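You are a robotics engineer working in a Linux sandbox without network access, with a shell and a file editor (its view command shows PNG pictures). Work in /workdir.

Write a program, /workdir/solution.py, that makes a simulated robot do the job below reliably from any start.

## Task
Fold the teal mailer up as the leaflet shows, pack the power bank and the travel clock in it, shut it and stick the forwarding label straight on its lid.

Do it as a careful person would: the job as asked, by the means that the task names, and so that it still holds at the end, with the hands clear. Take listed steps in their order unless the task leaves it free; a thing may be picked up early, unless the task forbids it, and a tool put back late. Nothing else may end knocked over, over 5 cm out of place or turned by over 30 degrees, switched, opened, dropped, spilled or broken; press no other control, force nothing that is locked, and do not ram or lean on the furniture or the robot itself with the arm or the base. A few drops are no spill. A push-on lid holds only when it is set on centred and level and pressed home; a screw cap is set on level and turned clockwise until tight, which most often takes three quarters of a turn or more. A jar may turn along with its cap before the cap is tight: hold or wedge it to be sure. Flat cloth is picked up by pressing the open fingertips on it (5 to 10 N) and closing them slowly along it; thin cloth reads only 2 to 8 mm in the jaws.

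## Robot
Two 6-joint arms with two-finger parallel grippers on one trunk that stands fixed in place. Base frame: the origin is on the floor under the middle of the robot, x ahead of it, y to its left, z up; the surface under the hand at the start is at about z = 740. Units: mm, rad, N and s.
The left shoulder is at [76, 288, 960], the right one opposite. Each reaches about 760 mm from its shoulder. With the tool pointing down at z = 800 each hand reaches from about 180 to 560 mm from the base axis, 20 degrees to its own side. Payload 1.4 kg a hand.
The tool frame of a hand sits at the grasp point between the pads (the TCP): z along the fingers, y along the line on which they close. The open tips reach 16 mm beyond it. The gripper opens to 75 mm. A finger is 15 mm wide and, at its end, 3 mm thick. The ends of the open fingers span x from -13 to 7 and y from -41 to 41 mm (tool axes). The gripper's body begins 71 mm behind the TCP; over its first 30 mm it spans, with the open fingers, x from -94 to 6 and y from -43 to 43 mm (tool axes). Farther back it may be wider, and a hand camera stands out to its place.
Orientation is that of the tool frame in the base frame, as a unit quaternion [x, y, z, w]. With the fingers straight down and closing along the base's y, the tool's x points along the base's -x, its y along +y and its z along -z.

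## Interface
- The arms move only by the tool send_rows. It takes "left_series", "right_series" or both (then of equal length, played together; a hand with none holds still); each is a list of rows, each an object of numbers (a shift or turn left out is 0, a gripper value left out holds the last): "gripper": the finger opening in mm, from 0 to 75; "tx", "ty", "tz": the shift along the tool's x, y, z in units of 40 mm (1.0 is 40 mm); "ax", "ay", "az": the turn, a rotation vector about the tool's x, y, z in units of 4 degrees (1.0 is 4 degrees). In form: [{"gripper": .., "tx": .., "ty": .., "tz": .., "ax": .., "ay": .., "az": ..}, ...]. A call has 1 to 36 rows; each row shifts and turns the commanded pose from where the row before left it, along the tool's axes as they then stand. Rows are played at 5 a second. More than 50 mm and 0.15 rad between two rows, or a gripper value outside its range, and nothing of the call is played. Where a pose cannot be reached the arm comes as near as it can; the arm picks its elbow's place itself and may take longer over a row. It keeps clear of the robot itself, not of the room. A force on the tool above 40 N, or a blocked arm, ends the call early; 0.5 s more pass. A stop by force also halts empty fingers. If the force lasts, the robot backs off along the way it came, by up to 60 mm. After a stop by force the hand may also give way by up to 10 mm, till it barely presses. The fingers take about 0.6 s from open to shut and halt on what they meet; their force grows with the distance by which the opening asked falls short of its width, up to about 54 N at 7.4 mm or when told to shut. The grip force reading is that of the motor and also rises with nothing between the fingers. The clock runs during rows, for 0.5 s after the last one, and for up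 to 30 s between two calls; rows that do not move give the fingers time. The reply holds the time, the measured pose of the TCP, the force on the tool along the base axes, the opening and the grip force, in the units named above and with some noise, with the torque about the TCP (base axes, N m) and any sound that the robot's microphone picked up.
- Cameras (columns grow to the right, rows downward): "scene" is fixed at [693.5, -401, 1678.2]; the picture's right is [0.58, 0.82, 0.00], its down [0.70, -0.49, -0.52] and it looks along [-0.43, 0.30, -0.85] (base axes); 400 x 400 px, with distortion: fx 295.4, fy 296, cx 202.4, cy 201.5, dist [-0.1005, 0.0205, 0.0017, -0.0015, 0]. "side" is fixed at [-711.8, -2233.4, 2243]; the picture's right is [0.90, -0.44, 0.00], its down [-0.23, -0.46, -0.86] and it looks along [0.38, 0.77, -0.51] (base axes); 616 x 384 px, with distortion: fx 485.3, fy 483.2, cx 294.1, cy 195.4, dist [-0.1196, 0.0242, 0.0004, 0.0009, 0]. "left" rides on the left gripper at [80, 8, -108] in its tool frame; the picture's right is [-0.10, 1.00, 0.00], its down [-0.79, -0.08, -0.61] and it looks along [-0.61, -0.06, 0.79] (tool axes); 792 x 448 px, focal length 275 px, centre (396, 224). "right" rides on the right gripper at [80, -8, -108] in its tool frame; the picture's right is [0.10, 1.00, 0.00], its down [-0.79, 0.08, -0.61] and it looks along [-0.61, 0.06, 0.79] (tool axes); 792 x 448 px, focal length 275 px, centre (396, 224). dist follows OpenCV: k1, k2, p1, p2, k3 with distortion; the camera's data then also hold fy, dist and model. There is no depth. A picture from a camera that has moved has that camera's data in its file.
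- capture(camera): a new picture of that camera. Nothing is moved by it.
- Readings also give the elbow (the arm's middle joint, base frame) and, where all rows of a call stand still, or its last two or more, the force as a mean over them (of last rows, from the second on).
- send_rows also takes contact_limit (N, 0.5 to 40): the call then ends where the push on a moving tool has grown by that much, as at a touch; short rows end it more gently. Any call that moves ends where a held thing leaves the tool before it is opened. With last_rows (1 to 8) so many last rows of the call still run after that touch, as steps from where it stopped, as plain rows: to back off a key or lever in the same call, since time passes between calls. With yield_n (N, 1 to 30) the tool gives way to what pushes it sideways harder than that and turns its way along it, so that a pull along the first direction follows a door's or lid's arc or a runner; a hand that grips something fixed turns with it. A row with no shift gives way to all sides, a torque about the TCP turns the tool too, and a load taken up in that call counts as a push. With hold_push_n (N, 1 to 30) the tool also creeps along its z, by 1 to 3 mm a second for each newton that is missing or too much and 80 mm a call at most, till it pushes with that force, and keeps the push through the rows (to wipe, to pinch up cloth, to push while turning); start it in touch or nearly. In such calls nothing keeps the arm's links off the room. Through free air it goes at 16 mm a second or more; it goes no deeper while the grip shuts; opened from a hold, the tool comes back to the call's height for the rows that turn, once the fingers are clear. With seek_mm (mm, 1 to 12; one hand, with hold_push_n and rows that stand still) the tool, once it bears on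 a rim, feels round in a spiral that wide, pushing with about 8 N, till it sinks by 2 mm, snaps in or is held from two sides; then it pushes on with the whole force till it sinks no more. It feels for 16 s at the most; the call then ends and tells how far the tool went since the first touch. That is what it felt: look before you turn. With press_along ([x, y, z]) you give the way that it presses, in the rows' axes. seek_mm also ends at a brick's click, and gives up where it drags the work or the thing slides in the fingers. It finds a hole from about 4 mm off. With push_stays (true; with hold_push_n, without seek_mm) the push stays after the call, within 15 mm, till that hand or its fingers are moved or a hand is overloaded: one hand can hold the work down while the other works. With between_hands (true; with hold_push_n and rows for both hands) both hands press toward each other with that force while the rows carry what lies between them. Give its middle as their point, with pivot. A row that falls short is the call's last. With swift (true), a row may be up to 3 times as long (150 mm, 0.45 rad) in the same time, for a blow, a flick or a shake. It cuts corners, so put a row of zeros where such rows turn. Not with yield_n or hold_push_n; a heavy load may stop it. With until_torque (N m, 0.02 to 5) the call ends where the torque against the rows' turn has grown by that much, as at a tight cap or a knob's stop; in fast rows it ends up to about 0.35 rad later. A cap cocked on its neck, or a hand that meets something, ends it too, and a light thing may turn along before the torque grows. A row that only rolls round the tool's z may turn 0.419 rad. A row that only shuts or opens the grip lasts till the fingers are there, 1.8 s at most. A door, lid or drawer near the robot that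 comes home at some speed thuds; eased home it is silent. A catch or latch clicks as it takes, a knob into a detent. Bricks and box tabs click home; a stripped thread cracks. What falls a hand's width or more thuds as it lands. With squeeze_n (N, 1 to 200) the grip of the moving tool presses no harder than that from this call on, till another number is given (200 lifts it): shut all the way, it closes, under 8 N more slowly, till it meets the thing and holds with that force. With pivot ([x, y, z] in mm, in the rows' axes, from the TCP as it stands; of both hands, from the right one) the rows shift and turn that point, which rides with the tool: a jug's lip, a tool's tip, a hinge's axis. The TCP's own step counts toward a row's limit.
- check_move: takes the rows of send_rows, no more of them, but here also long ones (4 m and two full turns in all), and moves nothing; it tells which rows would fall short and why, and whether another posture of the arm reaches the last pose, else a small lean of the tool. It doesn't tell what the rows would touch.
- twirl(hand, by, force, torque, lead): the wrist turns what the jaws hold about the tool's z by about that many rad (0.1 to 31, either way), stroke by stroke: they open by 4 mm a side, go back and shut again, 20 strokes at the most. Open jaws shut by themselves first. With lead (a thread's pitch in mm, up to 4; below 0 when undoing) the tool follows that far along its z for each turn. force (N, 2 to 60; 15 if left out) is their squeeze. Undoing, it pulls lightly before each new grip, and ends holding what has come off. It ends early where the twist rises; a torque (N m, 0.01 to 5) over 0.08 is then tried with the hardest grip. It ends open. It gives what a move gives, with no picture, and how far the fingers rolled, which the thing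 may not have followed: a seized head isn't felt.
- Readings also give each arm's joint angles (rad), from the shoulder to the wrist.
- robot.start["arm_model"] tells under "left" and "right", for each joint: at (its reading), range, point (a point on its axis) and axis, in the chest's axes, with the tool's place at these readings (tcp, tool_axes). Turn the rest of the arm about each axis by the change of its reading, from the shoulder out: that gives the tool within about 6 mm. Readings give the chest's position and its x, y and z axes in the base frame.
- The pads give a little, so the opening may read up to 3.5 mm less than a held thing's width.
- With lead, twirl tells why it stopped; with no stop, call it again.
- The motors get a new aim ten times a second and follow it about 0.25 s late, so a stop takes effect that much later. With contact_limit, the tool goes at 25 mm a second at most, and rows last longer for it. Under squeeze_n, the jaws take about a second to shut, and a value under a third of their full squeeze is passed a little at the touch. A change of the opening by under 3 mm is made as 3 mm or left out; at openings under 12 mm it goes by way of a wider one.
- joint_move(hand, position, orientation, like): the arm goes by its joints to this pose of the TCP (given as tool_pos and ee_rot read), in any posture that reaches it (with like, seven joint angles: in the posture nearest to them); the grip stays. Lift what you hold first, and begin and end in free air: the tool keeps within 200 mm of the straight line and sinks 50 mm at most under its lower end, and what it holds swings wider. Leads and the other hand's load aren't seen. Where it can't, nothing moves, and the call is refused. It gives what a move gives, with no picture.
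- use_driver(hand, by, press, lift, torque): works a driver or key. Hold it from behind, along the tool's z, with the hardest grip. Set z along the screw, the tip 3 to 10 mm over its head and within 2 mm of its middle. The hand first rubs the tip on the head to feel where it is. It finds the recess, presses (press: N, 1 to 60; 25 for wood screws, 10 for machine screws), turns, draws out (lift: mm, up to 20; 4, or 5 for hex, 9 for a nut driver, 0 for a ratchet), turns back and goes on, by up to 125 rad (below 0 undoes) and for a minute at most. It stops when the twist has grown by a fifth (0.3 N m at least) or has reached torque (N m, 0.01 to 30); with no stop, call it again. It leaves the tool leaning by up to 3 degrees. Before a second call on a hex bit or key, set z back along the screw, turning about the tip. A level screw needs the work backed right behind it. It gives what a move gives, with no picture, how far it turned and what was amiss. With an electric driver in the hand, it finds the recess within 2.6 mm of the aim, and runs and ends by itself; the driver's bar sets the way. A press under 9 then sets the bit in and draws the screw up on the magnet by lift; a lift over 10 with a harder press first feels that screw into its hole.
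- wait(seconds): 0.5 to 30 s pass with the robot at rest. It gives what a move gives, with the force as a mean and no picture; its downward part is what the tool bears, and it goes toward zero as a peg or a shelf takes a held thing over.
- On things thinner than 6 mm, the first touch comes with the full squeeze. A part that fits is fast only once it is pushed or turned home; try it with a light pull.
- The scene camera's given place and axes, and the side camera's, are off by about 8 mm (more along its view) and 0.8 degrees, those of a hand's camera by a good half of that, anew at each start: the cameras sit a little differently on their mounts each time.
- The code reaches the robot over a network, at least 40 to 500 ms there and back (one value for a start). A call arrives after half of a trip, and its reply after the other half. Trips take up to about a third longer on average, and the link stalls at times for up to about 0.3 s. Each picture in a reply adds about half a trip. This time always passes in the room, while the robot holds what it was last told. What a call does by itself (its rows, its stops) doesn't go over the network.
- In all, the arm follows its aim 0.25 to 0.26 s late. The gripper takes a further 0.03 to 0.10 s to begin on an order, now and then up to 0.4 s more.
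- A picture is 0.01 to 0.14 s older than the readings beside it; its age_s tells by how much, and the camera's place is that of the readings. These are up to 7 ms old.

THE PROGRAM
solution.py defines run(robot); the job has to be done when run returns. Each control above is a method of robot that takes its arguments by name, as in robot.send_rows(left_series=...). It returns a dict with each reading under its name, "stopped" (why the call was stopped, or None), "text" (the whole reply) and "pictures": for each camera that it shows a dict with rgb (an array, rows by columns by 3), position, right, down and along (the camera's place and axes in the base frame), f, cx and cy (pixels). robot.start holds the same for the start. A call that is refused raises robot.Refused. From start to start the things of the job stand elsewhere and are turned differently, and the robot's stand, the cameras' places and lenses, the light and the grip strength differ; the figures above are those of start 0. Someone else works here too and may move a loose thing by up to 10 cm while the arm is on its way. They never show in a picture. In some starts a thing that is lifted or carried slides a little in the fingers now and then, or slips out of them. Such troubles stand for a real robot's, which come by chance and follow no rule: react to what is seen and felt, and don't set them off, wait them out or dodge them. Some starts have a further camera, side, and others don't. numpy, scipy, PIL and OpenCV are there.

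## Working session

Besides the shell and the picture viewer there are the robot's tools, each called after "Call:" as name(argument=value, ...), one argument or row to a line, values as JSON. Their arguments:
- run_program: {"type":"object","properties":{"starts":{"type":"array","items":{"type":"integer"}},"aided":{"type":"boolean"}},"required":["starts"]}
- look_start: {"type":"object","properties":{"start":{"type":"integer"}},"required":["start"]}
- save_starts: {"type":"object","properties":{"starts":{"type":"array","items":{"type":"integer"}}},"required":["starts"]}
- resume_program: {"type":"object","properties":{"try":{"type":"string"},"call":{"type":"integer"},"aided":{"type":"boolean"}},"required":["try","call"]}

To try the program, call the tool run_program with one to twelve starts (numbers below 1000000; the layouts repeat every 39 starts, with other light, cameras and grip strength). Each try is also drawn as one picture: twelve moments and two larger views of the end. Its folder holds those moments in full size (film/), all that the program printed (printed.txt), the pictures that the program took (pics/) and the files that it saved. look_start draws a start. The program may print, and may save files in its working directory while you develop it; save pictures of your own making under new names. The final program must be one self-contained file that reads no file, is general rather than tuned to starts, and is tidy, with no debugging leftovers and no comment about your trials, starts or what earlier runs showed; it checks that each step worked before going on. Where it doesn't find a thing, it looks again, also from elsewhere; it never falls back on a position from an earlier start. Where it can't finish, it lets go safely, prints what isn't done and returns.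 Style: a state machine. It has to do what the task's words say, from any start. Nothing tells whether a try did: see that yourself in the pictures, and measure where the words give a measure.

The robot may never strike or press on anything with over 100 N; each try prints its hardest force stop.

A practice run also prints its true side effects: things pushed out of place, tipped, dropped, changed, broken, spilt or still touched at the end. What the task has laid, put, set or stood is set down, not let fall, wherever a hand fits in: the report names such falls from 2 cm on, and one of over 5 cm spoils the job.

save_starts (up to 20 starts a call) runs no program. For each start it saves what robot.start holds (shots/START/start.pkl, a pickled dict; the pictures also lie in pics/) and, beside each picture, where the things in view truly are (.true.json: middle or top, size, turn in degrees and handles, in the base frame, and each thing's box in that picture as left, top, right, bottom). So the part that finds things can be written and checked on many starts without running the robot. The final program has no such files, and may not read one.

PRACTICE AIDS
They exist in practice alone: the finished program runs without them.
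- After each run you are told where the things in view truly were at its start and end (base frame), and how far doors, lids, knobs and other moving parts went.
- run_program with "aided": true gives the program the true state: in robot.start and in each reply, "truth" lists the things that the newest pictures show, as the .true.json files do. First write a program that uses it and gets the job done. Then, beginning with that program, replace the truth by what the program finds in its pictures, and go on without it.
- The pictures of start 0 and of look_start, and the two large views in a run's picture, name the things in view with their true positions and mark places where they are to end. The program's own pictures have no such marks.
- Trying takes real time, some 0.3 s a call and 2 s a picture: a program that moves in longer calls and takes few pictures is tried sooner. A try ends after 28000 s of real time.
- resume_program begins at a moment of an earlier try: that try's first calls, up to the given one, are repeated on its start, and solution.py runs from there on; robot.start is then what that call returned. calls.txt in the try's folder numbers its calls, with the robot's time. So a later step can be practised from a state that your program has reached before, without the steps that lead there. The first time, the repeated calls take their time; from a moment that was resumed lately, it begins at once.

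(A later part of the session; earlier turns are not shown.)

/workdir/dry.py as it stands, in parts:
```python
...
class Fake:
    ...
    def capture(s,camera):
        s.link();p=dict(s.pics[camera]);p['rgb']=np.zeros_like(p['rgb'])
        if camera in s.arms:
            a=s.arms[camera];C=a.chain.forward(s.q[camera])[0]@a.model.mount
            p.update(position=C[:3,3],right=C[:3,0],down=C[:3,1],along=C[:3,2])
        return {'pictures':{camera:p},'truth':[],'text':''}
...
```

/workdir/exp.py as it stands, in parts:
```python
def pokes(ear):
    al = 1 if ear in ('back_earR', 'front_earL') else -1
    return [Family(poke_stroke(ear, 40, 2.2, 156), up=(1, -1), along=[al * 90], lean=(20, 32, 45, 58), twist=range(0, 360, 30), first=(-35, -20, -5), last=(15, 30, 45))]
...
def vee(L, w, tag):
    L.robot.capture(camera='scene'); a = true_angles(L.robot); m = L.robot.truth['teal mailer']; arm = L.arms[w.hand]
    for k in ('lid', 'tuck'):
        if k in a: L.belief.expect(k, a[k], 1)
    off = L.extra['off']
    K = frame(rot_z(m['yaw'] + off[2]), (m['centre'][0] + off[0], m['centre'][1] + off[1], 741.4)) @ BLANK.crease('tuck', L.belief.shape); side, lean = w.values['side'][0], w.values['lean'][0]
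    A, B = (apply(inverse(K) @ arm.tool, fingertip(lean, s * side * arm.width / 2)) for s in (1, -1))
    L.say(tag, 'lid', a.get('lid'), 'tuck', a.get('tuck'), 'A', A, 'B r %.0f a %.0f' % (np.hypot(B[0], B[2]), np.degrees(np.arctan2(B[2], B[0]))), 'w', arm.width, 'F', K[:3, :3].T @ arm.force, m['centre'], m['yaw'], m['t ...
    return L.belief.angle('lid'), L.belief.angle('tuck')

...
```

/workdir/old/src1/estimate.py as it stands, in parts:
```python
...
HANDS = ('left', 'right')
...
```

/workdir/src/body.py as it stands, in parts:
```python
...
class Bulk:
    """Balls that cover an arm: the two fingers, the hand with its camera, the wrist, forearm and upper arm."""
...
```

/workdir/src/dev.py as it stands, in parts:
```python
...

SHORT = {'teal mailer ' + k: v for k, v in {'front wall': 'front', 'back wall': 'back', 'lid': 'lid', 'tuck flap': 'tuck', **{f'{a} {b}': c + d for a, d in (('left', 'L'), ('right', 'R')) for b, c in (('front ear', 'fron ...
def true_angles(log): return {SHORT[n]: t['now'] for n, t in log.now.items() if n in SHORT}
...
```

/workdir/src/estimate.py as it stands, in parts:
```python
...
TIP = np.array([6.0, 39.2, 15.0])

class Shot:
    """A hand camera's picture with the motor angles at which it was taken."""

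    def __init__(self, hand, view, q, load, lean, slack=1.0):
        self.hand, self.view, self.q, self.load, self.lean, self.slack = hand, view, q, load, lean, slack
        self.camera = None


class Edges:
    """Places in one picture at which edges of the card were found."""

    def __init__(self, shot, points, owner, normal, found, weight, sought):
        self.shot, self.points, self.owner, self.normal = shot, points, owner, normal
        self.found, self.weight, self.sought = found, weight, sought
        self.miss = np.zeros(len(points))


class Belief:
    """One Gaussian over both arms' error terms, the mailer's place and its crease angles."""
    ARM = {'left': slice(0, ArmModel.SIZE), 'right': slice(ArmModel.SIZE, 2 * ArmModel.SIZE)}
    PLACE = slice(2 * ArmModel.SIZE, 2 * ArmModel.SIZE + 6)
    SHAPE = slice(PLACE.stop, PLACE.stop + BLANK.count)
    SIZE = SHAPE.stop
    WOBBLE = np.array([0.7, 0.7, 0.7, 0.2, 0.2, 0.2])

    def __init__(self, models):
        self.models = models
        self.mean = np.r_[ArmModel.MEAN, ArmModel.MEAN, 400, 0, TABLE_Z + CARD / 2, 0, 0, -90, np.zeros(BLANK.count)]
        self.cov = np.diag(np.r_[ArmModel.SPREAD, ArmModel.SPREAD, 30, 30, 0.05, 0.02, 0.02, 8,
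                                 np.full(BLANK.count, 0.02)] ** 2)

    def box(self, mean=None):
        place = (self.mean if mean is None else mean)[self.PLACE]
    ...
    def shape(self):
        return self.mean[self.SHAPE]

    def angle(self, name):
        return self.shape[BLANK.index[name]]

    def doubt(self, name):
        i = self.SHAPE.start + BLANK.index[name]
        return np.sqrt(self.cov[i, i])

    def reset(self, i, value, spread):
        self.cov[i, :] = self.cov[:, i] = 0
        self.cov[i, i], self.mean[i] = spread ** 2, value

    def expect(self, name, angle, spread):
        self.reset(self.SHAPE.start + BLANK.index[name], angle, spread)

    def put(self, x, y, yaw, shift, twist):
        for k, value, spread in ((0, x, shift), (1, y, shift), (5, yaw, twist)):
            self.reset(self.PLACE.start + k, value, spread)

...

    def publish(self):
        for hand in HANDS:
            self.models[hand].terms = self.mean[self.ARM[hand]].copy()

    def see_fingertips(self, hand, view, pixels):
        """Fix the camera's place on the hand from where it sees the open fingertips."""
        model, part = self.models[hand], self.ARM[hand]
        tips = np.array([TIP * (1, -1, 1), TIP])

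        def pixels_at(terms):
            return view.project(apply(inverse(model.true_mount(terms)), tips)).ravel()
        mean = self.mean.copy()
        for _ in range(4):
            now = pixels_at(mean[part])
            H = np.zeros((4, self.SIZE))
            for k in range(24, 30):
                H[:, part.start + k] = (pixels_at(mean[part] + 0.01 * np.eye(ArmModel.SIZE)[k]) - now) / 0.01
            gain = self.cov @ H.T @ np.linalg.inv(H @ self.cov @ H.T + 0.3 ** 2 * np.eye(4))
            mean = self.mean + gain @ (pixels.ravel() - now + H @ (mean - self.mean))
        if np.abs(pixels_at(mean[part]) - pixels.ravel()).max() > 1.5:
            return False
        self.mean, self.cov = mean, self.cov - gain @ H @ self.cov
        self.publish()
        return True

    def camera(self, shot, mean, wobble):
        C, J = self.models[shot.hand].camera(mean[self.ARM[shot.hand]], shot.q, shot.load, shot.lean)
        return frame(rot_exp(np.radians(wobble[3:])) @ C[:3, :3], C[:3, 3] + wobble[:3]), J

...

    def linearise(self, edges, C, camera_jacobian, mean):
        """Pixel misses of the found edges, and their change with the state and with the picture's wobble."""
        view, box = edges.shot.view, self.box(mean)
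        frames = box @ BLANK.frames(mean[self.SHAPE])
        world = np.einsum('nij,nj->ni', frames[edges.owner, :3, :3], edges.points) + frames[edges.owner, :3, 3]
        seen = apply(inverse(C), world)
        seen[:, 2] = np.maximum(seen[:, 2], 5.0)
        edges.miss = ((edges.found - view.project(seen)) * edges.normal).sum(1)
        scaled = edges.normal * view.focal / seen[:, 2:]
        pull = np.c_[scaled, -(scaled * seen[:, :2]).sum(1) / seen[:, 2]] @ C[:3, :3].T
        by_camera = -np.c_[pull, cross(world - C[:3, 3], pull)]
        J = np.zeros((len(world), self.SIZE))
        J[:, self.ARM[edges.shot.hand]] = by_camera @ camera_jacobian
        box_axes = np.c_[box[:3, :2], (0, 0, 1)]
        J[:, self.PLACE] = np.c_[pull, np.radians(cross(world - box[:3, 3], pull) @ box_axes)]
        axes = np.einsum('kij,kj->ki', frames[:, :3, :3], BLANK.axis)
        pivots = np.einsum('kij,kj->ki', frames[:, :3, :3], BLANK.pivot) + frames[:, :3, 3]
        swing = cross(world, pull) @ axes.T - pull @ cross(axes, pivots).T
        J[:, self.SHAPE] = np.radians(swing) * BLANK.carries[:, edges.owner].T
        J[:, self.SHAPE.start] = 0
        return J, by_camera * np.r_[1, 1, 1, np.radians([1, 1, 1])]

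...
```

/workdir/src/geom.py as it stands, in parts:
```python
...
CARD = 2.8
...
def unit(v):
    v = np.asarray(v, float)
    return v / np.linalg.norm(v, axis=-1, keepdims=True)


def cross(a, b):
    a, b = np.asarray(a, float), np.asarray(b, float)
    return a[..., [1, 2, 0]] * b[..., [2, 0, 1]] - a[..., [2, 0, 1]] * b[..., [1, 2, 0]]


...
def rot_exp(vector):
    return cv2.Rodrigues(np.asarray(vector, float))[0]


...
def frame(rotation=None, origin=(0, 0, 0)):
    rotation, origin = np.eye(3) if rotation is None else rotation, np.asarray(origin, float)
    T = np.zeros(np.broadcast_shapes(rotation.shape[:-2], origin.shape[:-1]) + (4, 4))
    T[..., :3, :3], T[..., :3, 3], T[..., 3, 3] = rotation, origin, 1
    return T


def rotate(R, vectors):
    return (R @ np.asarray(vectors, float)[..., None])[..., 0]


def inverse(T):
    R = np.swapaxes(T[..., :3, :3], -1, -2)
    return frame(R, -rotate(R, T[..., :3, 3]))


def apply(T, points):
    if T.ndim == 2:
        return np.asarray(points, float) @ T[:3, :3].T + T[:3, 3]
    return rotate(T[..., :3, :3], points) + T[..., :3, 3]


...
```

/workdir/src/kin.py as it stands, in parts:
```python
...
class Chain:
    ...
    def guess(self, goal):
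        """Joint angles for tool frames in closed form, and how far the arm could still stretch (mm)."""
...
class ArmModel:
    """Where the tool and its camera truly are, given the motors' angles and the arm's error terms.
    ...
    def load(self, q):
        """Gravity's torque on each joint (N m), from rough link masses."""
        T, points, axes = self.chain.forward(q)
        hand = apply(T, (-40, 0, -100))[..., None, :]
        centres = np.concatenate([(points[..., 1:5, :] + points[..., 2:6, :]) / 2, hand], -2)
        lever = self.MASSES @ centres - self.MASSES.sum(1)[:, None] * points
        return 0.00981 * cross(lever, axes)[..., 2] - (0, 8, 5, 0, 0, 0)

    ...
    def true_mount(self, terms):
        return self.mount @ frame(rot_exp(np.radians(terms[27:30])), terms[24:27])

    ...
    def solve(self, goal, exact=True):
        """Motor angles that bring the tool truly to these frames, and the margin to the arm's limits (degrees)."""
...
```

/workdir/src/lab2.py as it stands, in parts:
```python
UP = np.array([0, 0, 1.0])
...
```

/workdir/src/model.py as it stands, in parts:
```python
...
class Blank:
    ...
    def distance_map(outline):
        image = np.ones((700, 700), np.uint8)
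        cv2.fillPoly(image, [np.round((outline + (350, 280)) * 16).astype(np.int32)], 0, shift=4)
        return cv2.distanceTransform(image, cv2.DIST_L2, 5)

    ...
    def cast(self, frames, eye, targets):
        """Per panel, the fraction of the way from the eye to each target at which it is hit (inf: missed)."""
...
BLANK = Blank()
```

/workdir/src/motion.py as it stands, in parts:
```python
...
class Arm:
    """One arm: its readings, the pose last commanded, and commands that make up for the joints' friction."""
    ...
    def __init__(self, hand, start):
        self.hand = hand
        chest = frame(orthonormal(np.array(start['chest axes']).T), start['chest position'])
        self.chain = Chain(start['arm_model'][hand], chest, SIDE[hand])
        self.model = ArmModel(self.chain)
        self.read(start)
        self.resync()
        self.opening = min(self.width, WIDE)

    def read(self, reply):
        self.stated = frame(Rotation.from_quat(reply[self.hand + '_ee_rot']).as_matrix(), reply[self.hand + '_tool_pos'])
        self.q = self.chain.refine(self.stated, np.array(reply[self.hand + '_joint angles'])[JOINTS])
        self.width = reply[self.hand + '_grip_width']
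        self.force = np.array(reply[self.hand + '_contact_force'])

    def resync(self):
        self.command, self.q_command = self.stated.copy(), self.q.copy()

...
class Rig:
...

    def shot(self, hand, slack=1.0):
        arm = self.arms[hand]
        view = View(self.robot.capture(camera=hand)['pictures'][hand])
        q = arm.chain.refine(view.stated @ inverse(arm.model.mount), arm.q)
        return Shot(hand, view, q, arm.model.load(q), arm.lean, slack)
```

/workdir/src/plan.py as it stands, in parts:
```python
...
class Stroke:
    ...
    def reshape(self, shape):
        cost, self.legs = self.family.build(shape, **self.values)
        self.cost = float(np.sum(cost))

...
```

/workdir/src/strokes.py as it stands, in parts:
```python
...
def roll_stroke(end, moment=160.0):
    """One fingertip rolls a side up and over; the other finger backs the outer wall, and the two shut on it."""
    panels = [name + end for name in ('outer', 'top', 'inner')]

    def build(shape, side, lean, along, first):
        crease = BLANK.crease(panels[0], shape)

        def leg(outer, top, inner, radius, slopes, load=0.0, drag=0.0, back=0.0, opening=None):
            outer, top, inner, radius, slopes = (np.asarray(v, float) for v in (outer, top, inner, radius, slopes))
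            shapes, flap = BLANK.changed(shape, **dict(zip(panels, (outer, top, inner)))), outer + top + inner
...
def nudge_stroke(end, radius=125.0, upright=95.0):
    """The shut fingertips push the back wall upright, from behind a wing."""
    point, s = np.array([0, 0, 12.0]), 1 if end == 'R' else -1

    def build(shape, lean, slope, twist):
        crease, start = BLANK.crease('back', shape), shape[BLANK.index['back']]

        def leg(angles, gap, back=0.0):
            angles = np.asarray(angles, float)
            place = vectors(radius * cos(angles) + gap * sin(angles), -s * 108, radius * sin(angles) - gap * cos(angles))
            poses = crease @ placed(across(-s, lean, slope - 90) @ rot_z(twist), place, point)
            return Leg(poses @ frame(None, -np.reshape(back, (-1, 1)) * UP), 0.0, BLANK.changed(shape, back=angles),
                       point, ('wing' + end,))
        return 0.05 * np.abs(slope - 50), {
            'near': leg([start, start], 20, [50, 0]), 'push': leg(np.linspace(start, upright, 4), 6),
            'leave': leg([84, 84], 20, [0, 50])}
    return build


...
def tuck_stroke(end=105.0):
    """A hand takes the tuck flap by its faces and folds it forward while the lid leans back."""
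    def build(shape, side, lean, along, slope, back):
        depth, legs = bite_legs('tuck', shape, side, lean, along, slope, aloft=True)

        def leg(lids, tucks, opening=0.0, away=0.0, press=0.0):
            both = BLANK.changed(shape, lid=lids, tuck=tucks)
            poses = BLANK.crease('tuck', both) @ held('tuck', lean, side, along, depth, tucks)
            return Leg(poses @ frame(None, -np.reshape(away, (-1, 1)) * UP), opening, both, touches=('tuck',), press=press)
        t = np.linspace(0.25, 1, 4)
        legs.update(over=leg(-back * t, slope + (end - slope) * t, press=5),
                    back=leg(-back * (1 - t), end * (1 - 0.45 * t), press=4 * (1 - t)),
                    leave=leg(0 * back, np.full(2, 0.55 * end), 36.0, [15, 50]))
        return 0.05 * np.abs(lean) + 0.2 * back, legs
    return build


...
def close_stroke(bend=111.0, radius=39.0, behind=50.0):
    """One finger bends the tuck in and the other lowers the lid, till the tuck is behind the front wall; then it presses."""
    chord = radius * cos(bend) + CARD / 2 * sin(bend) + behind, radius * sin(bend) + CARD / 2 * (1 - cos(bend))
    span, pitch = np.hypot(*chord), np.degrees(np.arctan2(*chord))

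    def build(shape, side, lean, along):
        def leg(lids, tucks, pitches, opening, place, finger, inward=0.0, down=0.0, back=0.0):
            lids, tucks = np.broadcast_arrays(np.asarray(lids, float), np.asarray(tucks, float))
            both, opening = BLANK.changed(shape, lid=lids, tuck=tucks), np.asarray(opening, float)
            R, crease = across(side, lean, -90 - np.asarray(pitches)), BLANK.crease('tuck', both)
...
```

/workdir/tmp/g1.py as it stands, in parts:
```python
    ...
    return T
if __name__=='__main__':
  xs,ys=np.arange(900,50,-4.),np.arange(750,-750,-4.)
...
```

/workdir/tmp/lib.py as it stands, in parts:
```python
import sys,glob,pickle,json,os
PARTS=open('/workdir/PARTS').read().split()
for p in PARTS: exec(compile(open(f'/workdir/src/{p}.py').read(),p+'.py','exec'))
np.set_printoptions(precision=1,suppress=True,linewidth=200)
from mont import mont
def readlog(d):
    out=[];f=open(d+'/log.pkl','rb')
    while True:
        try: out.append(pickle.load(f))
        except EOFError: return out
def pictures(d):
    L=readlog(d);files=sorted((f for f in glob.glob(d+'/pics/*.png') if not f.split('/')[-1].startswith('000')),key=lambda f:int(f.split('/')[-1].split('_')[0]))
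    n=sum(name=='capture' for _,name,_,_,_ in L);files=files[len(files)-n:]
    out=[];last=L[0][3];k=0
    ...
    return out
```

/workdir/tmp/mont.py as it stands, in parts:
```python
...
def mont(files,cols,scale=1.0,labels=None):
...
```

```bash
cd /workdir; mkdir -p old/src2; cp src/* old/src2/; cp exp.py old/src2/exp_093.py; rm src/lab.py src/lab2.py
cat > src/edges.py <<'E'


# ---------------------------------------------------------------- pictures

class Lens:
    """A hand camera's projection."""

    def __init__(self, picture):
        self.focal = np.array([picture['f'], picture.get('fy', picture['f'])], float)
        self.centre = np.array([picture['cx'], picture['cy']], float) - 0.5
        self.size = np.array(np.shape(picture['rgb'])[1::-1])

    def project(self, points):
        """Pixels of points given in the camera's frame."""
        return points[..., :2] / np.maximum(points[..., 2:], 1.0) * self.focal + self.centre

    def rays(self, pixels):
        flat = (np.asarray(pixels, float) - self.centre) / self.focal
        return np.concatenate([flat, np.ones_like(flat[..., :1])], -1)

    def shows(self, points, margin=5):
        pixels = self.project(points)
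        return (points[..., 2] > 20) & ((pixels >= margin) & (pixels < self.size - margin)).all(-1)


class Colours:
    """What an array of colours shows: card, table, the red clock, something white or something dark."""

    def __init__(self, rgb):
        r, g, b = np.moveaxis(rgb.astype(np.float32), -1, 0)
        self.tint, self.bright = g - r, np.maximum(r, g)
        self.teal, warm = self.tint / (g + r + 20), (r - b) / (r + b + 40)
        self.card = self.teal > 0.17
        self.red = (self.teal < -0.3) & (r > 50)
        self.table = (warm > 0.18) & (self.bright > 55) & ~self.red
        self.white = (warm < 0.16) & (np.abs(self.teal) < 0.1) & (self.bright > 105)
        self.dark = (self.bright < 65) & ~self.card & ~self.table


def sample(image, pixels):
    """Values of an image at a two-dimensional array of pixels."""
    pixels = np.clip(pixels, -1e4, 1e4).astype(np.float32)
    return cv2.remap(image, pixels[..., 0], pixels[..., 1], cv2.INTER_LINEAR, borderMode=cv2.BORDER_REPLICATE)


def peaks(strength, offsets):
    """Place and height of each row's highest peak, to a fraction of a step."""
    rows = np.arange(len(strength))
    k = np.clip(strength.argmax(1), 1, strength.shape[1] - 2)
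    a, b, c = strength[rows, k - 1], strength[rows, k], strength[rows, k + 1]
    shift = np.clip(0.5 * (a - c) / np.minimum(a - 2 * b + c, -1e-6), -1, 1)
    return offsets[k] + shift * (offsets[1] - offsets[0]), b


def fingertip_pixels(images):
    """The two open fingertips in a hand's pictures: the only things that stay dark in all of them."""
    parts = [image[140:260, 270:522] for image in images]
    liveliness = np.percentile([2.0 * part.max(-1) - part.min(-1) for part in parts], 70, axis=0)
    image = cv2.resize(liveliness.astype(np.float32), None, fx=4, fy=4, interpolation=cv2.INTER_LINEAR)
    tips = []
    for start in (0, 504):
        half = image[:, start:start + 504]
        dark, bright = np.percentile(half[-60:], 10), np.median(half[:160])
        count, labels, stats, _ = cv2.connectedComponentsWithStats((half < (dark + bright) / 2).astype(np.uint8))
        if count < 2:
            return None
        rows, columns = np.nonzero(labels == 1 + stats[1:, cv2.CC_STAT_AREA].argmax())
        cap = rows < rows.min() + 8
        tips.append(((columns[cap].mean() + start + 0.5) / 4 + 269.5, rows.min() / 4 + 139.5))
    return np.array(tips)


class Shot:
    """A hand camera's picture, or one that is only planned, with the motor angles and the arms' bulk."""

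    def __init__(self, arm, q, balls, image=None):
        self.hand, self.lens, self.q, self.load, self.lean = arm.hand, arm.lens, q, arm.model.load(q), arm.lean
        self.camera = arm.model.camera(arm.model.terms, q, self.load, self.lean)[0]
        self.image = image
        balls = np.reshape(apply(inverse(self.camera), balls), (-1, 3))
        radii = np.resize(Bulk.RADII, len(balls)) + 2
        ahead = (balls[:, 2] > 0) & (np.linalg.norm(balls, axis=1) > radii + 15)
        self.balls, self.radii = balls[ahead], radii[ahead]

    def hidden(self, points):
        """Whether an arm is in the way of points that are given in the camera's frame."""
        distance = np.linalg.norm(points, axis=-1, keepdims=True)
        along = points / distance @ self.balls.T
        return ((along < distance + self.radii) & ((self.balls ** 2).sum(1) - along ** 2 < self.radii ** 2)).any(-1)

    def pixels(self, points):
        return self.lens.project(apply(inverse(self.camera), points))

    def on_level(self, pixels, z):
        """Where the rays through pixels meet a height."""
        rays = self.lens.rays(pixels) @ self.camera[:3, :3].T
        return self.camera[:3, 3] + rays * (z - self.camera[2, 3]) / np.minimum(rays[..., 2:], -0.02)
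E
python3 - <<'E'
s=open('src/estimate.py').read()
a=s.index('class Shot:');b=s.index('class Belief:')
s=s[:a]+'''class Edges:
    """Places in one picture at which the card's teal face should end, and where it was found to."""

    def __init__(self, shot, points, owner, pixels, normal):
        self.shot, self.points, self.owner, self.found, self.normal = shot, points, owner, pixels, normal
        self.seen, self.miss = np.ones(len(points), bool), np.zeros(len(points))

    def seek(self, reach):
        """Look across each edge, within reach pixels."""
        if len(self.points):
            offsets = np.arange(-reach - 3, reach + 3.01, 0.5)
            line = Colours(sample(self.shot.image, self.found[:, None] + offsets[:, None] * self.normal[:, None]))
            inside, beyond, offsets = line.teal[:, :-12], line.teal[:, 9:-3], offsets[6:-6]
            drop = (line.tint[:, 5:-7] - line.tint[:, 7:-5]) / (np.abs(line.tint[:, :-12]) + 12)
            drop *= (inside > 0.15) & (beyond < inside - 0.12)
            self.miss, height = peaks(drop * np.exp(-(offsets / reach) ** 2 / 3), offsets)
            self.found, self.seen = self.found + self.miss[:, None] * self.normal, height > 0.08
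        return self

    def agreement(self, pixels=1.5):
        return self.seen * np.exp(-(self.miss / pixels) ** 4)


'''+s[b:]
a=s.index('    def see_fingertips');b=s.index('    def linearise')
s=s[:a]+'''    def see_fingertips(self, shots):
        """Fix the camera's place on the hand from where it sees the open fingertips."""
        hand, pixels = shots[0].hand, fingertip_pixels([shot.image for shot in shots])
        if pixels is None:
            return
        model, part, mean = self.models[hand], self.ARM[hand], self.mean.copy()

        def pixels_at(terms):
            return shots[0].lens.project(apply(inverse(model.true_mount(terms)), [TIP * (1, -1, 1), TIP])).ravel()
        for _ in range(4):
            now = pixels_at(mean[part])
            H = np.zeros((4, self.SIZE))
            for k in range(24, 30):
                H[:, part.start + k] = (pixels_at(mean[part] + 0.01 * np.eye(ArmModel.SIZE)[k]) - now) / 0.01
            gain = self.cov @ H.T @ np.linalg.inv(H @ self.cov @ H.T + 0.3 ** 2 * np.eye(4))
            mean = self.mean + gain @ (pixels.ravel() - now + H @ (mean - self.mean))
        if np.abs(pixels_at(mean[part]) - pixels.ravel()).max() < 1.5:
            self.adopt(mean, self.cov - gain @ H @ self.cov)

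    def aim(self, shot, mean, wobble=np.zeros(6)):
        """Put a shot's camera where a state has it. Gives the camera's change with the arm's terms."""
        C, J = self.models[shot.hand].camera(mean[self.ARM[shot.hand]], shot.q, shot.load, shot.lean)
        shot.camera = frame(rot_exp(np.radians(wobble[3:])) @ C[:3, :3], C[:3, 3] + wobble[:3])
        return J

    def edges(self, shot, mean, panels=None):
        """The edges that a shot should show: those against anything but card, and those whose brown cut is in view."""
        lens, frames = shot.lens, BLANK.frames(mean[self.SHAPE])
        to_camera = inverse(shot.camera) @ self.box(mean)
        eye = inverse(to_camera)[:3, 3]
        index = np.arange(len(BLANK.owner)) if panels is None else np.flatnonzero(panels[BLANK.owner])
        seen = apply(to_camera, apply(frames[BLANK.owner[index]], BLANK.edge[index]))
        shown = lens.shows(seen)
        index = index[shown][~shot.hidden(seen[shown])]
        panel, cut = frames[BLANK.owner[index]], BLANK.neighbour[index] < 0
        middle, face = apply(panel, BLANK.edge[index]), panel[:, :3, 2]
        along, outward = rotate(panel[:, :3, :3], BLANK.along[index]), rotate(panel[:, :3, :3], BLANK.outward[index])
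        distance = np.linalg.norm(middle - eye, axis=1, keepdims=True)
        sight = (middle - eye) / distance
        across = unit(cross(along, sight) + 1e-9)
        across *= np.where((across * outward).sum(1, keepdims=True) < 0, -1, 1)
        step, rise = distance / lens.focal[0] * across, (across * face).sum(1)
        near, far = -np.sign((sight * face).sum(1)) * CARD / 2, np.sign(rise) * CARD / 2
        stripe = cut * np.abs((far - near) * rise) * lens.focal[0] / distance[:, 0]
        rim = middle + far[:, None] * face
        own, inside, just, farther = (BLANK.cast(frames, eye, targets).min(0) for targets in (
            middle - 0.5 * outward, middle - 2.5 * step, rim + 2 * step, rim + 5 * step))
        keep = (own > 1 - 4 / distance[:, 0]) & np.isfinite(inside) & (np.abs((along * sight).sum(1)) < 0.97)
        keep &= np.isinf(just) & np.isinf(farther) | (stripe > 1.5) & (just > 1 - 2 / distance[:, 0])
        lift = np.where(cut, near, far)[keep, None]
        pixels, ahead, aside = (lens.project(apply(to_camera, (middle + shift)[keep] + lift * face[keep]))
                                for shift in (0, along, step))
        normal = unit((ahead - pixels)[:, ::-1] * (1, -1) + 1e-9)
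        normal *= np.sign(((aside - pixels) * normal).sum(1, keepdims=True))
        return Edges(shot, BLANK.edge[index[keep]] + lift * UP, BLANK.owner[index[keep]], pixels, normal)

    def linearise(self, edges, camera_jacobian, mean):
        """Work out the edges' misses in pixels. Gives their change with the state and with the picture's wobble."""
        lens, C, box = edges.shot.lens, edges.shot.camera, self.box(mean)
        frames = box @ BLANK.frames(mean[self.SHAPE])
        world = apply(frames[edges.owner], edges.points)
        seen = apply(inverse(C), world)
        seen[:, 2] = np.maximum(seen[:, 2], 5.0)
        edges.miss = ((edges.found - lens.project(seen)) * edges.normal).sum(1)
        scaled = edges.normal * lens.focal / seen[:, 2:]
        pull = np.c_[scaled, -(scaled * seen[:, :2]).sum(1) / seen[:, 2]] @ C[:3, :3].T
        by_camera = -np.c_[pull, cross(world - C[:3, 3], pull)]
        J = np.zeros((len(world), self.SIZE))
        J[:, self.ARM[edges.shot.hand]] = by_camera @ camera_jacobian
        box_axes = np.c_[box[:3, :2], UP]
        J[:, self.PLACE] = np.c_[pull, np.radians(cross(world - box[:3, 3], pull) @ box_axes)]
        axes, pivots = rotate(frames[:, :3, :3], BLANK.axis), apply(frames, BLANK.pivot)
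        swing = cross(world, pull) @ axes.T - pull @ cross(axes, pivots).T
        J[:, self.SHAPE] = np.radians(swing) * BLANK.carries[:, edges.owner].T
        J[:, self.SHAPE.start] = 0
        return J, by_camera * np.r_[1, 1, 1, np.radians([1, 1, 1])]

    def fit(self, shots, start, reaches, panels=None):
        """Fit the state to pictures, from a first guess. Gives mean, covariance and edges; the belief stays as it is."""
        size = self.SIZE + 6 * len(shots)
        prior, x = np.zeros((2, size))
        prior[:self.SIZE], x[:self.SIZE] = self.mean, start
        knowledge = np.diag(np.r_[np.zeros(self.SIZE), np.tile(self.WOBBLE ** -2, len(shots))])
        knowledge[:self.SIZE, :self.SIZE] = np.linalg.inv(self.cov)
        wobbles = [slice(first, first + 6) for first in range(self.SIZE, size, 6)]
        for reach in reaches:
            for shot, part in zip(shots, wobbles):
                self.aim(shot, x, x[part])
            found = [self.edges(shot, x, panels).seek(reach) for shot in shots]
            for _ in range(3):
                H, g = knowledge.copy(), knowledge @ (prior - x)
                for part, edges in zip(wobbles, found):
                    J = np.zeros((len(edges.points), size))
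                    J[:, :self.SIZE], J[:, part] = self.linearise(edges, self.aim(edges.shot, x, x[part]), x)
                    noise = 0.3 * reach
                    weight = edges.seen / noise ** 2 / (1 + (edges.miss / noise) ** 2)
                    H += J.T @ (J * weight[:, None])
                    g += J.T @ (edges.miss * weight)
                x = x + np.linalg.solve(H, g)
        return x[:self.SIZE], np.linalg.inv(H)[:self.SIZE, :self.SIZE], found

    def scan(self, shots, mean, i, panels):
        """The angle of a crease, within the doubt about it, at which some panels' edges best meet the pictures."""
        k, mean = self.SHAPE.start + i, mean.copy()
        spread = np.sqrt(self.cov[k, k])
        offsets = 3.0 * np.arange(-int(0.9 * spread), int(0.9 * spread) + 1)
        scores = -(offsets / spread) ** 2 / 2
        for n, offset in enumerate(offsets):
            mean[k] = self.mean[k] + offset
            scores[n] += sum((self.edges(shot, mean, panels).seek(4).agreement(3) - 0.35).sum() for shot in shots)
        return self.mean[k] + offsets[scores.argmax()]

    def interpret(self, shots, start=None, reaches=(16, 10, 6)):
        """Fit the panels that are known best, then scan the doubtful creases, then fit all."""
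        doubtful = np.sqrt(np.diag(self.cov)[self.SHAPE]) > 5
        known = ~BLANK.carries[doubtful].any(0)
        mean = self.fit(shots, self.mean if start is None else start, reaches, known)[0]
        for i in np.flatnonzero(doubtful):
            doubtful[i] = False
            mean[self.SHAPE.start + i] = self.scan(shots, mean, i, BLANK.carries[i] & ~BLANK.carries[doubtful].any(0))
        return self.fit(shots, mean, (6, 4, 3))

    def adopt(self, mean, cov):
        self.mean, self.cov = mean.copy(), (cov + cov.T) / 2
        for hand in HANDS:
            self.models[hand].terms = self.mean[self.ARM[hand]].copy()
'''
s=s.replace('''    def publish(self):
        for hand in HANDS:
            self.models[hand].terms = self.mean[self.ARM[hand]].copy()

''','')
open('src/estimate.py','w').write(s)
s=open('src/model.py').read()
s=s.replace("        return cv2.distanceTransform(image, cv2.DIST_L2, 5)","        return np.minimum(cv2.distanceTransform(image, cv2.DIST_L2, 5) + 0.5, 255).astype(np.uint8)")
open('src/model.py','w').write(s)
s=open('src/motion.py').read()
s=s.replace("        self.model = ArmModel(self.chain)\n","        self.model, self.lens = ArmModel(self.chain), Lens(start['pictures'][hand])\n")
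a=s.index('    def shot(self')
s=s[:a]+'''    def shot(self, hand):
        picture = self.robot.capture(camera=hand)['pictures'][hand]
        image = cv2.GaussianBlur(np.ascontiguousarray(picture['rgb'][..., :3]), (0, 0), 0.7)
        return Shot(self.arms[hand], self.arms[hand].q, [arm.balls[0] for arm in self.arms.values()], image)
'''
open('src/motion.py','w').write(s)
E
echo geom kin model body edges estimate motion plan strokes > PARTS
cat > tmp/v1.py <<'E'
from lib import *
import time
SHORT = {'teal mailer ' + k: v for k, v in {'front wall': 'front', 'back wall': 'back', 'lid': 'lid', 'tuck flap': 'tuck', **{f'{a} {b}': c + d for a, d in (('left', 'L'), ('right', 'R')) for b, c in (('front ear', 'front_ear'), ('back ear', 'back_ear'), ('lid wing', 'wing'), ('outer wall', 'outer'), ('wall top', 'top'), ('inner wall', 'inner'))}}.items()}
def cases(run,ck):
    d=glob.glob(f'/workdir/runs/{run}_*')[0];st=pickle.load(open(glob.glob(f'/workdir/runs/{ck}')[0],'rb'))
    start=dict(st['start']);ang={SHORT[n]:t['now'] for n,t in st['truth'].items() if n in SHORT}
    for p,c,last,n,r in pictures(d):
        T={t['name']:t for t in r.get('truth',[])};ang.update({SHORT[k]:t['now'] for k,t in T.items() if k in SHORT})
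        if c not in HANDS or 'teal mailer' not in T: continue
        start['pictures']={h:p for h in HANDS};arms={h:Arm(h,start) for h in HANDS}
        B=Belief({h:arms[h].model for h in HANDS});B.adopt(st['mean'],st['cov'])
        for a in arms.values(): a.read(last);a.resync()
        shot=Shot(arms[c],arms[c].q,[a.balls[0] for a in arms.values()],cv2.GaussianBlur(np.ascontiguousarray(p['rgb']),(0,0),.7))
        yield n,B,shot,T['teal mailer'],dict(ang),{SHORT[k] for k in T if k in SHORT}
def draw(edges,scale=1):
    im=edges.shot.image[...,::-1].copy();im=cv2.resize(im,None,fx=scale,fy=scale)
    for f,nn,m,s,g in zip(edges.found,edges.normal,edges.miss,edges.seen,edges.agreement()):
        p=(f-m*nn+.5)*scale-.5;cv2.circle(im,tuple(np.round(p*8).astype(int)),8,(0,255,0) if g>.5 else (0,0,255),-1,shift=3)
    return im
if __name__=='__main__':
  rng=np.random.default_rng(0);ims=[]
  for run,ck in [a.split(':') for a in sys.argv[1:]]:
    for n,B,shot,m,ang,now in cases(run,ck):
        if m['tilt']>1: continue
        i=B.PLACE.start
        for k,v,sp in ((2,741.4,.05),(3,0,.02),(4,0,.02)): B.reset(i+k,v,sp)
        B.put(m['centre'][0]-2+rng.normal()*3,m['centre'][1]+1+rng.normal()*3,m['yaw']+rng.normal()*1,5,2)
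        for k in BLANK.names[1:]:
            a=ang.get(k,0);sp=.5 if abs(a)<3 else 1.5 if k[:3] in('out','top','inn') else 3 if k in('front','back') else 12
            B.expect(k,a+rng.normal()*sp,sp)
        t=time.time();mean,cov,ed=B.interpret([shot]);B.adopt(mean,cov);e=ed[0]
        print(run,n,shot.hand[0],'%.2fs'%(time.time()-t),'%d/%d'%(e.agreement().sum(),len(e.seen)),B.mean[B.PLACE][[0,1,5]]-[*m['centre'][:2],m['yaw']],' '.join('%s%s=%d%+.0f~%.0f'%(k.replace('ront','').replace('ack','').replace('_ear','e'),'' if k in now else '?',ang[k],B.angle(k)-ang[k],B.doubt(k)) for k in BLANK.names[1:] if abs(ang.get(k,0))>=3 and k[:3] not in('out','top','inn')))
        ims.append((draw(e),f'{run}/{n}'))
  ims=ims[::max(1,len(ims)//6)][:6];cv2.imwrite('a.png',mont([i for i,_ in ims],2,1,[n for _,n in ims]))
E
cd tmp; python3 v1.py 061:061_start34/ck_four.pkl
```

```text
061 190 l 0.25s 209/248 [-3.3 -1.9 -0.1] f=91+0~0 b=88-0~0 feR=-27+0~1 beR?=88-20~4 feL=-25-1~0 beL=-13-1~0
061 196 l 0.22s 69/97 [-2.  -0.6 -0.3] f=95+0~0 b=87+0~1 feR=-27-9~12 beR?=88-12~11 feL=-25+0~0 beL=-13-0~1
061 205 r 0.26s 305/371 [-4.5  2.9 -0.4] f=88+1~0 b=83-0~0 feR=-27+1~0 beR?=88+17~12 feL=-25-5~5 beL=-13+2~1
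061 218 r 0.21s 319/351 [ 0.5 -0.5 -1.1] f=87+1~0 b=83-0~0 feR=93-0~9 feL=-25-1~12 beL?=-13+6~0
061 224 r 0.21s 370/421 [-5.4  2.  -0.3] f=88+6~1 b=82+0~0 feR=93-11~12 feL=-25-5~1 beL=-13-3~1
061 238 r 0.23s 294/329 [-1.5 -0.8 -0.7] f=88+2~1 b=73+1~0 feR=92-0~10 beR=88+8~4 feL=-25-27~12 beL=-13+9~1
061 249 l 0.22s 187/211 [ 0.2  0.2 -0.8] f=86+0~0 b=74-1~0 feR=92+6~9 beR?=88-2~2 feL=-25-1~0 beL=-13-1~1
061 252 r 0.23s 295/332 [-4.   2.3 -0.7] f=86+0~0 b=74+1~0 feR=92+3~1 beR=88+2~0 feL=-25+1~0 beL?=-13-0~0
061 259 r 0.20s 185/226 [-3.5  0.4 -0.2] f=87+1~0 b=75+0~0 feR=92+4~1 beR=88+1~0 feL=-25-1~12 beL?=-13+0~1
061 267 l 0.22s 188/198 [-4.9  0.7 -0.9] f=88+0~0 b=75+0~0 feR=92-4~5 beR=88-5~4 feL=-25+0~0 beL?=-13+0~1
061 277 l 0.23s 254/303 [0.3 2.7 0. ] f=88+2~0 b=75+1~0 feR=92+1~2 beR=88+2~4 feL=93+2~1 beL=-13+1~0
061 283 l 0.24s 328/436 [-3.6 -1.2 -0.6] f=87+3~2 b=75+1~0 feR=92-0~12 beR=88-10~10 feL=93+0~2 beL=-13+1~0
061 296 l 0.35s 307/348 [-1.8  2.1 -0.1] f=88+3~0 b=71+1~0 feR=92-35~3 beR=88-3~4 feL=92+0~9 beL=81+7~3
061 307 r 0.22s 210/271 [-0.8  1.2 -0.5] f=87+0~0 b=72+0~0 feR=92+3~1 beR=88+2~0 feL=92-4~7 beL=81-6~2
061 310 r 0.21s 311/322 [-1.4  0.4 -0.1] f=87-2~3 b?=72-0~0 feR=92-16~12 beR?=88-12~12 feL=92+16~12 beL=81+0~1
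```

View /workdir/tmp/a.png

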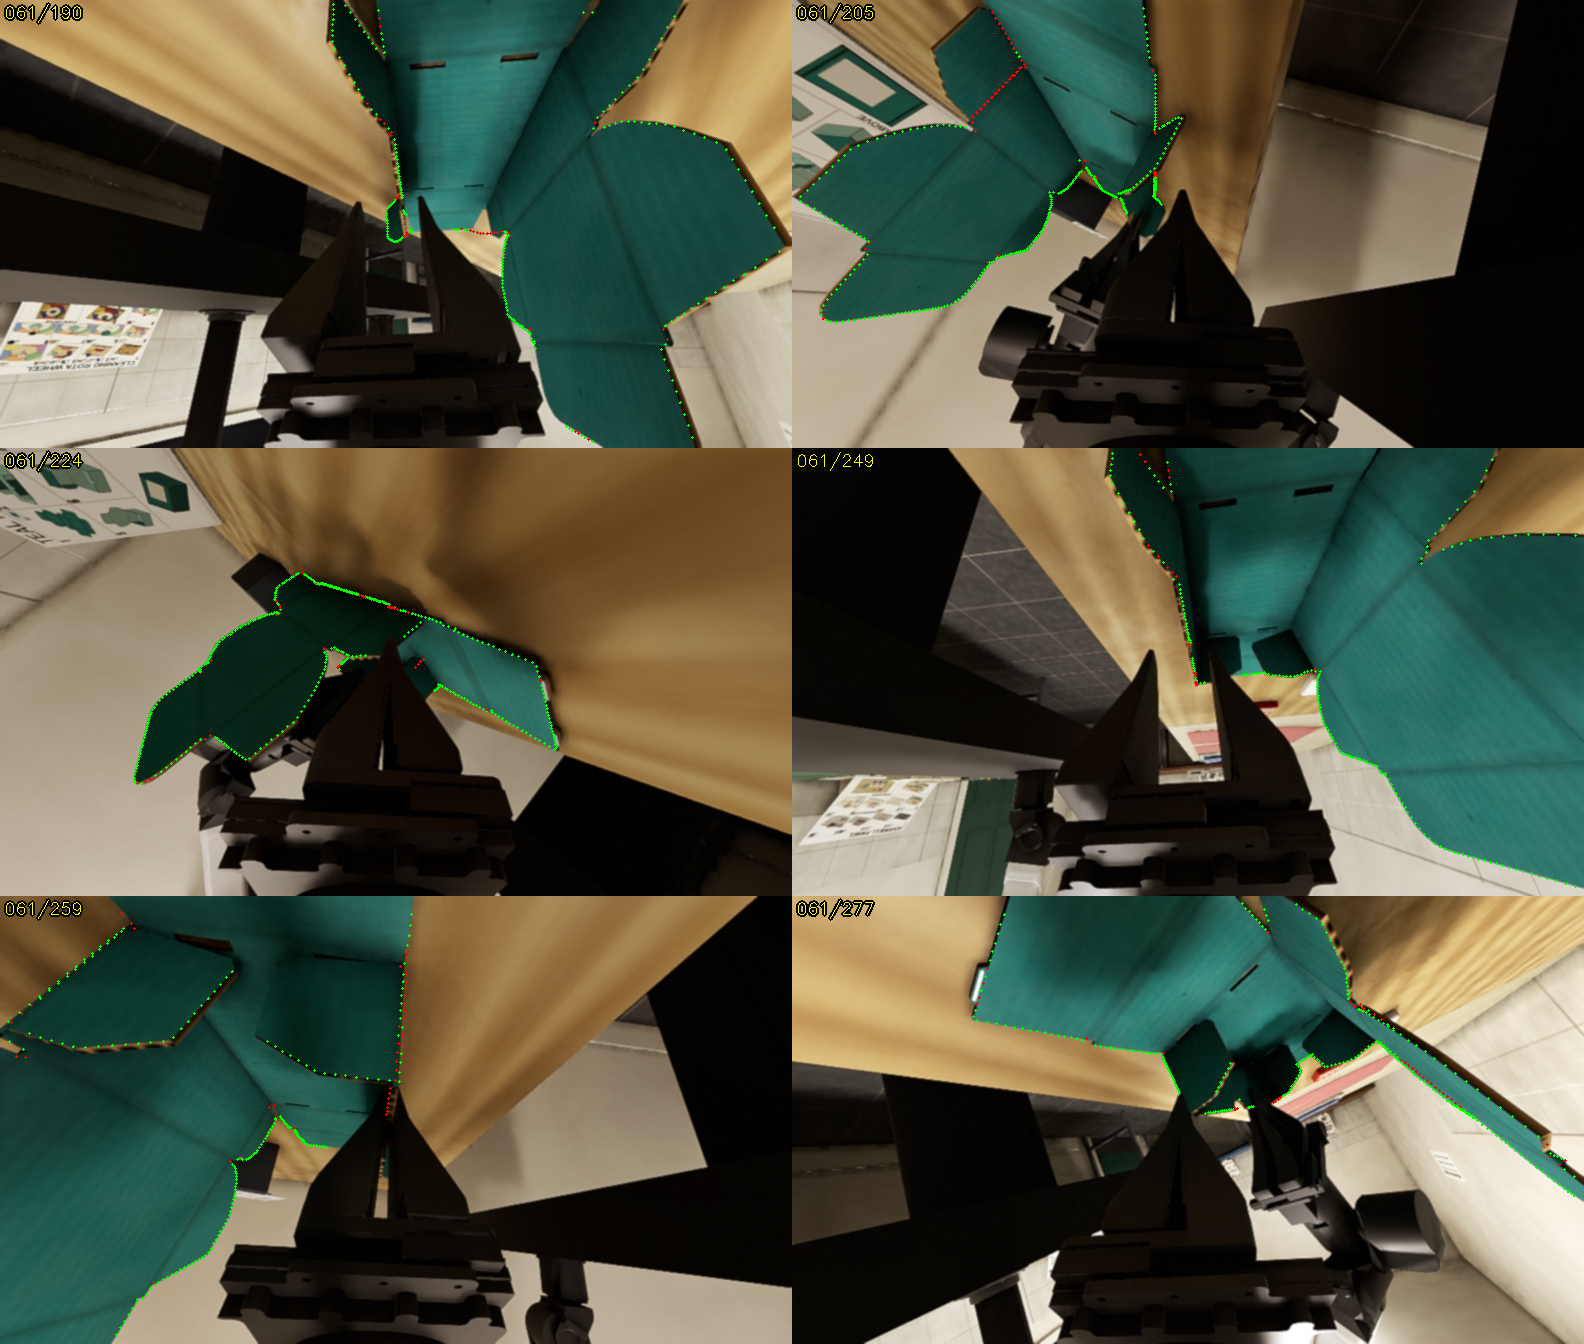

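```bash
cd /workdir; awk '/^def ratchet/,/^def trial/' runs/044_start34/solution.py | cut -c1-300; awk '/^def pinch_stroke/,/^def hold_stroke/' runs/044_start34/solution.py | diff - <(awk '/^def pinch_stroke/,/^def hold_stroke/' src/strokes.py); for r in 090 092; do echo "== $r"; awk '/^def trial/,0' runs/${r}_start34/solution.py | cut -c1-330; done; cut -c1-220 runs/092_start34/dev.txt | tail -22
```

```text
def ratchet(L, name, h, side, lean, along, roll, close, squeeze=8, push=14):
    arm = L.arms[h]; start = L.belief.angle(name); length = LENGTH[name.rstrip('RL')]
    st = Stroke(Family(pinch_stroke(name, push, length * cos(start), 6, 0.1), side=[side], lean=[lean], roll=[roll], along=[along]), 0, h, L.belief.shape)
    K = BLANK.crease(name, L.belief.shape)
    def tips(): return ' '.join(str(apply(inverse(L.belief.box() @ K) @ arm.tool, fingertip(lean, s * side * arm.width / 2))) for s in (-1, 1))
    def state(tag, cams=()): L.state(f'{tag} {tips()} w {arm.width} F {(L.belief.box() @ K)[:3, :3].T @ arm.force}', cams=cams)
    near = st.legs['near']; L.travel(h, L.belief.box() @ near.poses[0], WIDE)
    L.leg(st, 'near', part=slice(1, 2), rest=2); L.rig.settle(h, L.belief.box() @ near.poses[1], near.point)
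    L.leg(st, 'press', rest=2)
    L.leg(st, 'shut', openings=close, squeeze_n=squeeze, rest=3); state('shut', [h])
    inside = WIDE - length * cos(start) - 6; box = L.belief.box()
    def go(r, w):
        T = box @ K @ placed(across(side, lean, r), (-inside, along, 0), fingertip(lean, -side * arm.width / 2))
        L.rig.move(h, T, w, push * -UP, fingertip(lean, -side * 28), angle=5, rest=1); state(f'roll {r}', [h])
    for r in np.linspace(0, roll, 5)[1:]: go(r, close)
    go(roll, close)
    go(roll / 2, 55); go(roll / 3, WIDE)
    L.leg(st, 'leave', squeeze_n=200); L.look(h, 2, .5); state('done')


def trial(robot):
== 090
def trial(robot):
    L = Lab(robot, '/workdir/runs/074_start34/ck_packed.pkl')
    L.planner.blocks.pop('power bank', 0); L.planner.blocks.pop('travel clock', 0)
    L.carry(430, 20, -55); L.home(); L.save('moved')
    tuck(L); wing(L, 'L'); L.carry(420, -30, -130); L.home(); wing(L, 'R'); close(L)
== 092
def trial(robot):
    L = Lab(robot, '/workdir/runs/091_start34/ck_laid.pkl'); h = 'left'; arm = L.arms[h]
    L.planner.blocks.pop('power bank', 0); L.planner.blocks.pop('travel clock', 0)
    def see(tag, *cams):
        for cam in cams: L.robot.capture(camera=cam)
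        l = L.robot.now.get('forwarding label', {}); m = L.robot.truth['teal mailer']
        L.say(tag, 'tip', L.tip(h), arm.width, arm.force, 'label', apply(inverse(frame(rot_z(m['yaw']), m['centre'])), l.get('centre', (0, 0, 0))), l.get('yaw', 0) - m['yaw'], l.get('tilt'), l.get('foot_top_z'), 'box', m['centre'], m['yaw'], L.arms['right'].force)
    lay = Stroke(Family(lay_stroke(12), **{k: list(v) for k, v in L.extra['lay'].items()}), 0, h, L.belief.shape)
    def dab(x, y, opening=0, keep=False):
        found = L.planner.strokes([Family(dab_stroke((x, y), 8, opening), facing=range(0, 360, 30) if not opening else (0, 180), lean=(0, 15, 30, 45))], L.belief.box(), L.belief.shape, ['right'], count=30)
        st = max(found, key=lambda s: min(s.score, Bulk.between(s.balls[0], arm.balls[0]).min() - 14)); L.say(st.values, st.score, Bulk.between(st.balls[0], arm.balls[0]).min())
        L.hold(st); see('dab', 'right')
        if not keep: L.unhold(st); see('dabbed', 'right')
        return st
    st = dab(10, 8, keep=True)
    L.rig.grip(h, 10, rest=2); see('open', 'right')
    for i in range(4): L.leg(lay, 'out', part=slice(i, i + 1), step=4, rest=1); see('out', 'right')
    L.unhold(st); L.home(h); see('free', 'right'); L.save('out')
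    dab(-30, -22); dab(50, -22); dab(50, 28); dab(-30, 28)
    L.home('right'); watch(L, 'right', L.belief.box()[:3, 3] + (0, 0, 64), 130); see('end', 'right'); L.say(L.robot.now.get('forwarding label'))
834 dab tip [-31.  -17.   66.3] 0.0 [ 0.9 -1.3  2.8] label [10.9  2.4 70. ] 3.0 0 [806.0, 817.0] box [422.0, -14.0, 741.0] -129.0 [-0.5  0.2  6. ]
836 open tip [-31.1 -16.2  67.5] 9.8 [-1.   3.   5.2] label [10.1  1.8 69. ] 3.0 0 [806.0, 814.0] box [422.0, -14.0, 741.0] -129.0 [-1.3 -1.3 12. ]
838 out tip [-31.1 -20.2  69.2] 9.9 [ 1.9 -0.2 -3.9] label [10.1  1.8 68. ] 3.0 0 [806.0, 812.0] box [422.0, -14.0, 741.0] -129.0 [-0.8 -2.  16.8]
840 out tip [-29.8 -37.7  69.3] 9.9 [ 0.8 -2.8 -4. ] label [10.1  1.8 66. ] 3.0 0 [806.0, 808.0] box [422.0, -14.0, 741.0] -129.0 [0.  0.4 8.3]
842 out tip [-28.3 -65.4  71.9] 9.9 [ 1.  -2.4 -4.1] label [10.1  1.8 66. ] 3.0 0 [806.0, 808.0] box [422.0, -14.0, 741.0] -129.0 [-1.4 -1.1 13.2]
844 out tip [-29.8 -77.  110.4] 9.9 [ 2.5 -2.2 -3.7] label [10.1  1.8 66. ] 3.0 0 [806.0, 808.0] box [422.0, -14.0, 741.0] -129.0 [-1.3  0.3  4.8]
847 free tip [-152.1 -356.6  201.1] 74.6 [ 0.2 -1.6 -1.7] label [10.1  1.8 71. ] 3.0 5 [808.0, 816.0] box [422.0, -14.0, 741.0] -129.0 [ 0.   1.  -2.2]
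847 checkpoint out
847 {'facing': array([210.]), 'lean': array([15.])} 10.842093326842097 211.3746006938934
851 dab tip [-152.6 -356.6  201.6] 74.6 [ 1.6 -0.4 -0.8] label [10.1  1.8 66. ] 3.0 0 [806.0, 807.0] box [422.0, -14.0, 741.0] -129.0 [-0.9 -1.6 12.1]
853 dabbed tip [-152.9 -356.5  202.1] 74.6 [ 0.8 -1.3 -1.1] label [10.1  1.8 70. ] 3.0 5 [807.0, 814.0] box [422.0, -14.0, 741.0] -129.0 [ 1.8  0.2 -3.7]
853 {'facing': array([180.]), 'lean': array([15.])} 12.143927718131827 220.89417420345427
857 dab tip [-153.3 -356.5  202.5] 74.6 [ 1.  -1.2 -2.5] label [10.1  1.8 66. ] 3.0 0 [806.0, 807.0] box [422.0, -14.0, 741.0] -129.0 [-1.2 -0.7 13.2]
859 dabbed tip [-153.3 -356.6  202.6] 74.6 [ 1.2 -1.4 -1.5] label [10.1  1.8 70. ] 3.0 5 [807.0, 814.0] box [422.0, -14.0, 741.0] -129.0 [ 0.8  1.4 -3.2]
859 {'facing': array([180.]), 'lean': array([15.])} 11.956575288766054 253.58787129768615
863 dab tip [-153.7 -356.6  203. ] 74.6 [ 0.6  0.2 -1.7] label [10.1  1.8 66. ] 3.0 0 [806.0, 807.0] box [422.0, -14.0, 741.0] -129.0 [0.9 0.9 7.7]
865 dabbed tip [-153.8 -356.6  203.1] 74.6 [ 0.8 -0.6 -1.5] label [10.1  1.8 71. ] 3.0 6 [808.0, 816.0] box [422.0, -14.0, 741.0] -129.0 [ 0.1  0.2 -2.5]
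865 {'facing': array([240.]), 'lean': array([15.])} 10.63026259547231 264.6390584050428
869 dab tip [-154.2 -356.4  203.4] 74.6 [ 1.4 -0.5 -0.7] label [10.1  1.8 65. ] 3.0 0 [806.0, 807.0] box [422.0, -14.0, 741.0] -129.0 [-3.4 -2.1  9. ]
871 dabbed tip [-154.3 -356.4  203.5] 74.6 [ 1.4 -1.3 -0.5] label [10.1  1.8 70. ] 3.0 5 [807.0, 814.0] box [422.0, -14.0, 741.0] -129.0 [-0.5  0.3 -2.5]
874 end tip [-154.7 -356.3  204.2] 74.6 [ 0.2  0.2 -0.9] label [10.1  1.8 70. ] 3.0 5 [807.0, 814.0] box [422.0, -14.0, 741.0] -129.0 [-4.5 -6.4  0.9]
874 {'name': 'forwarding label', 'centre': [417.0, -23.0, 811.0], 'size': [100.0, 70.0, 0.0], 'yaw': -126.0, 'tilt': 5, 'foot_top_z': [807.0, 814.0]}
```

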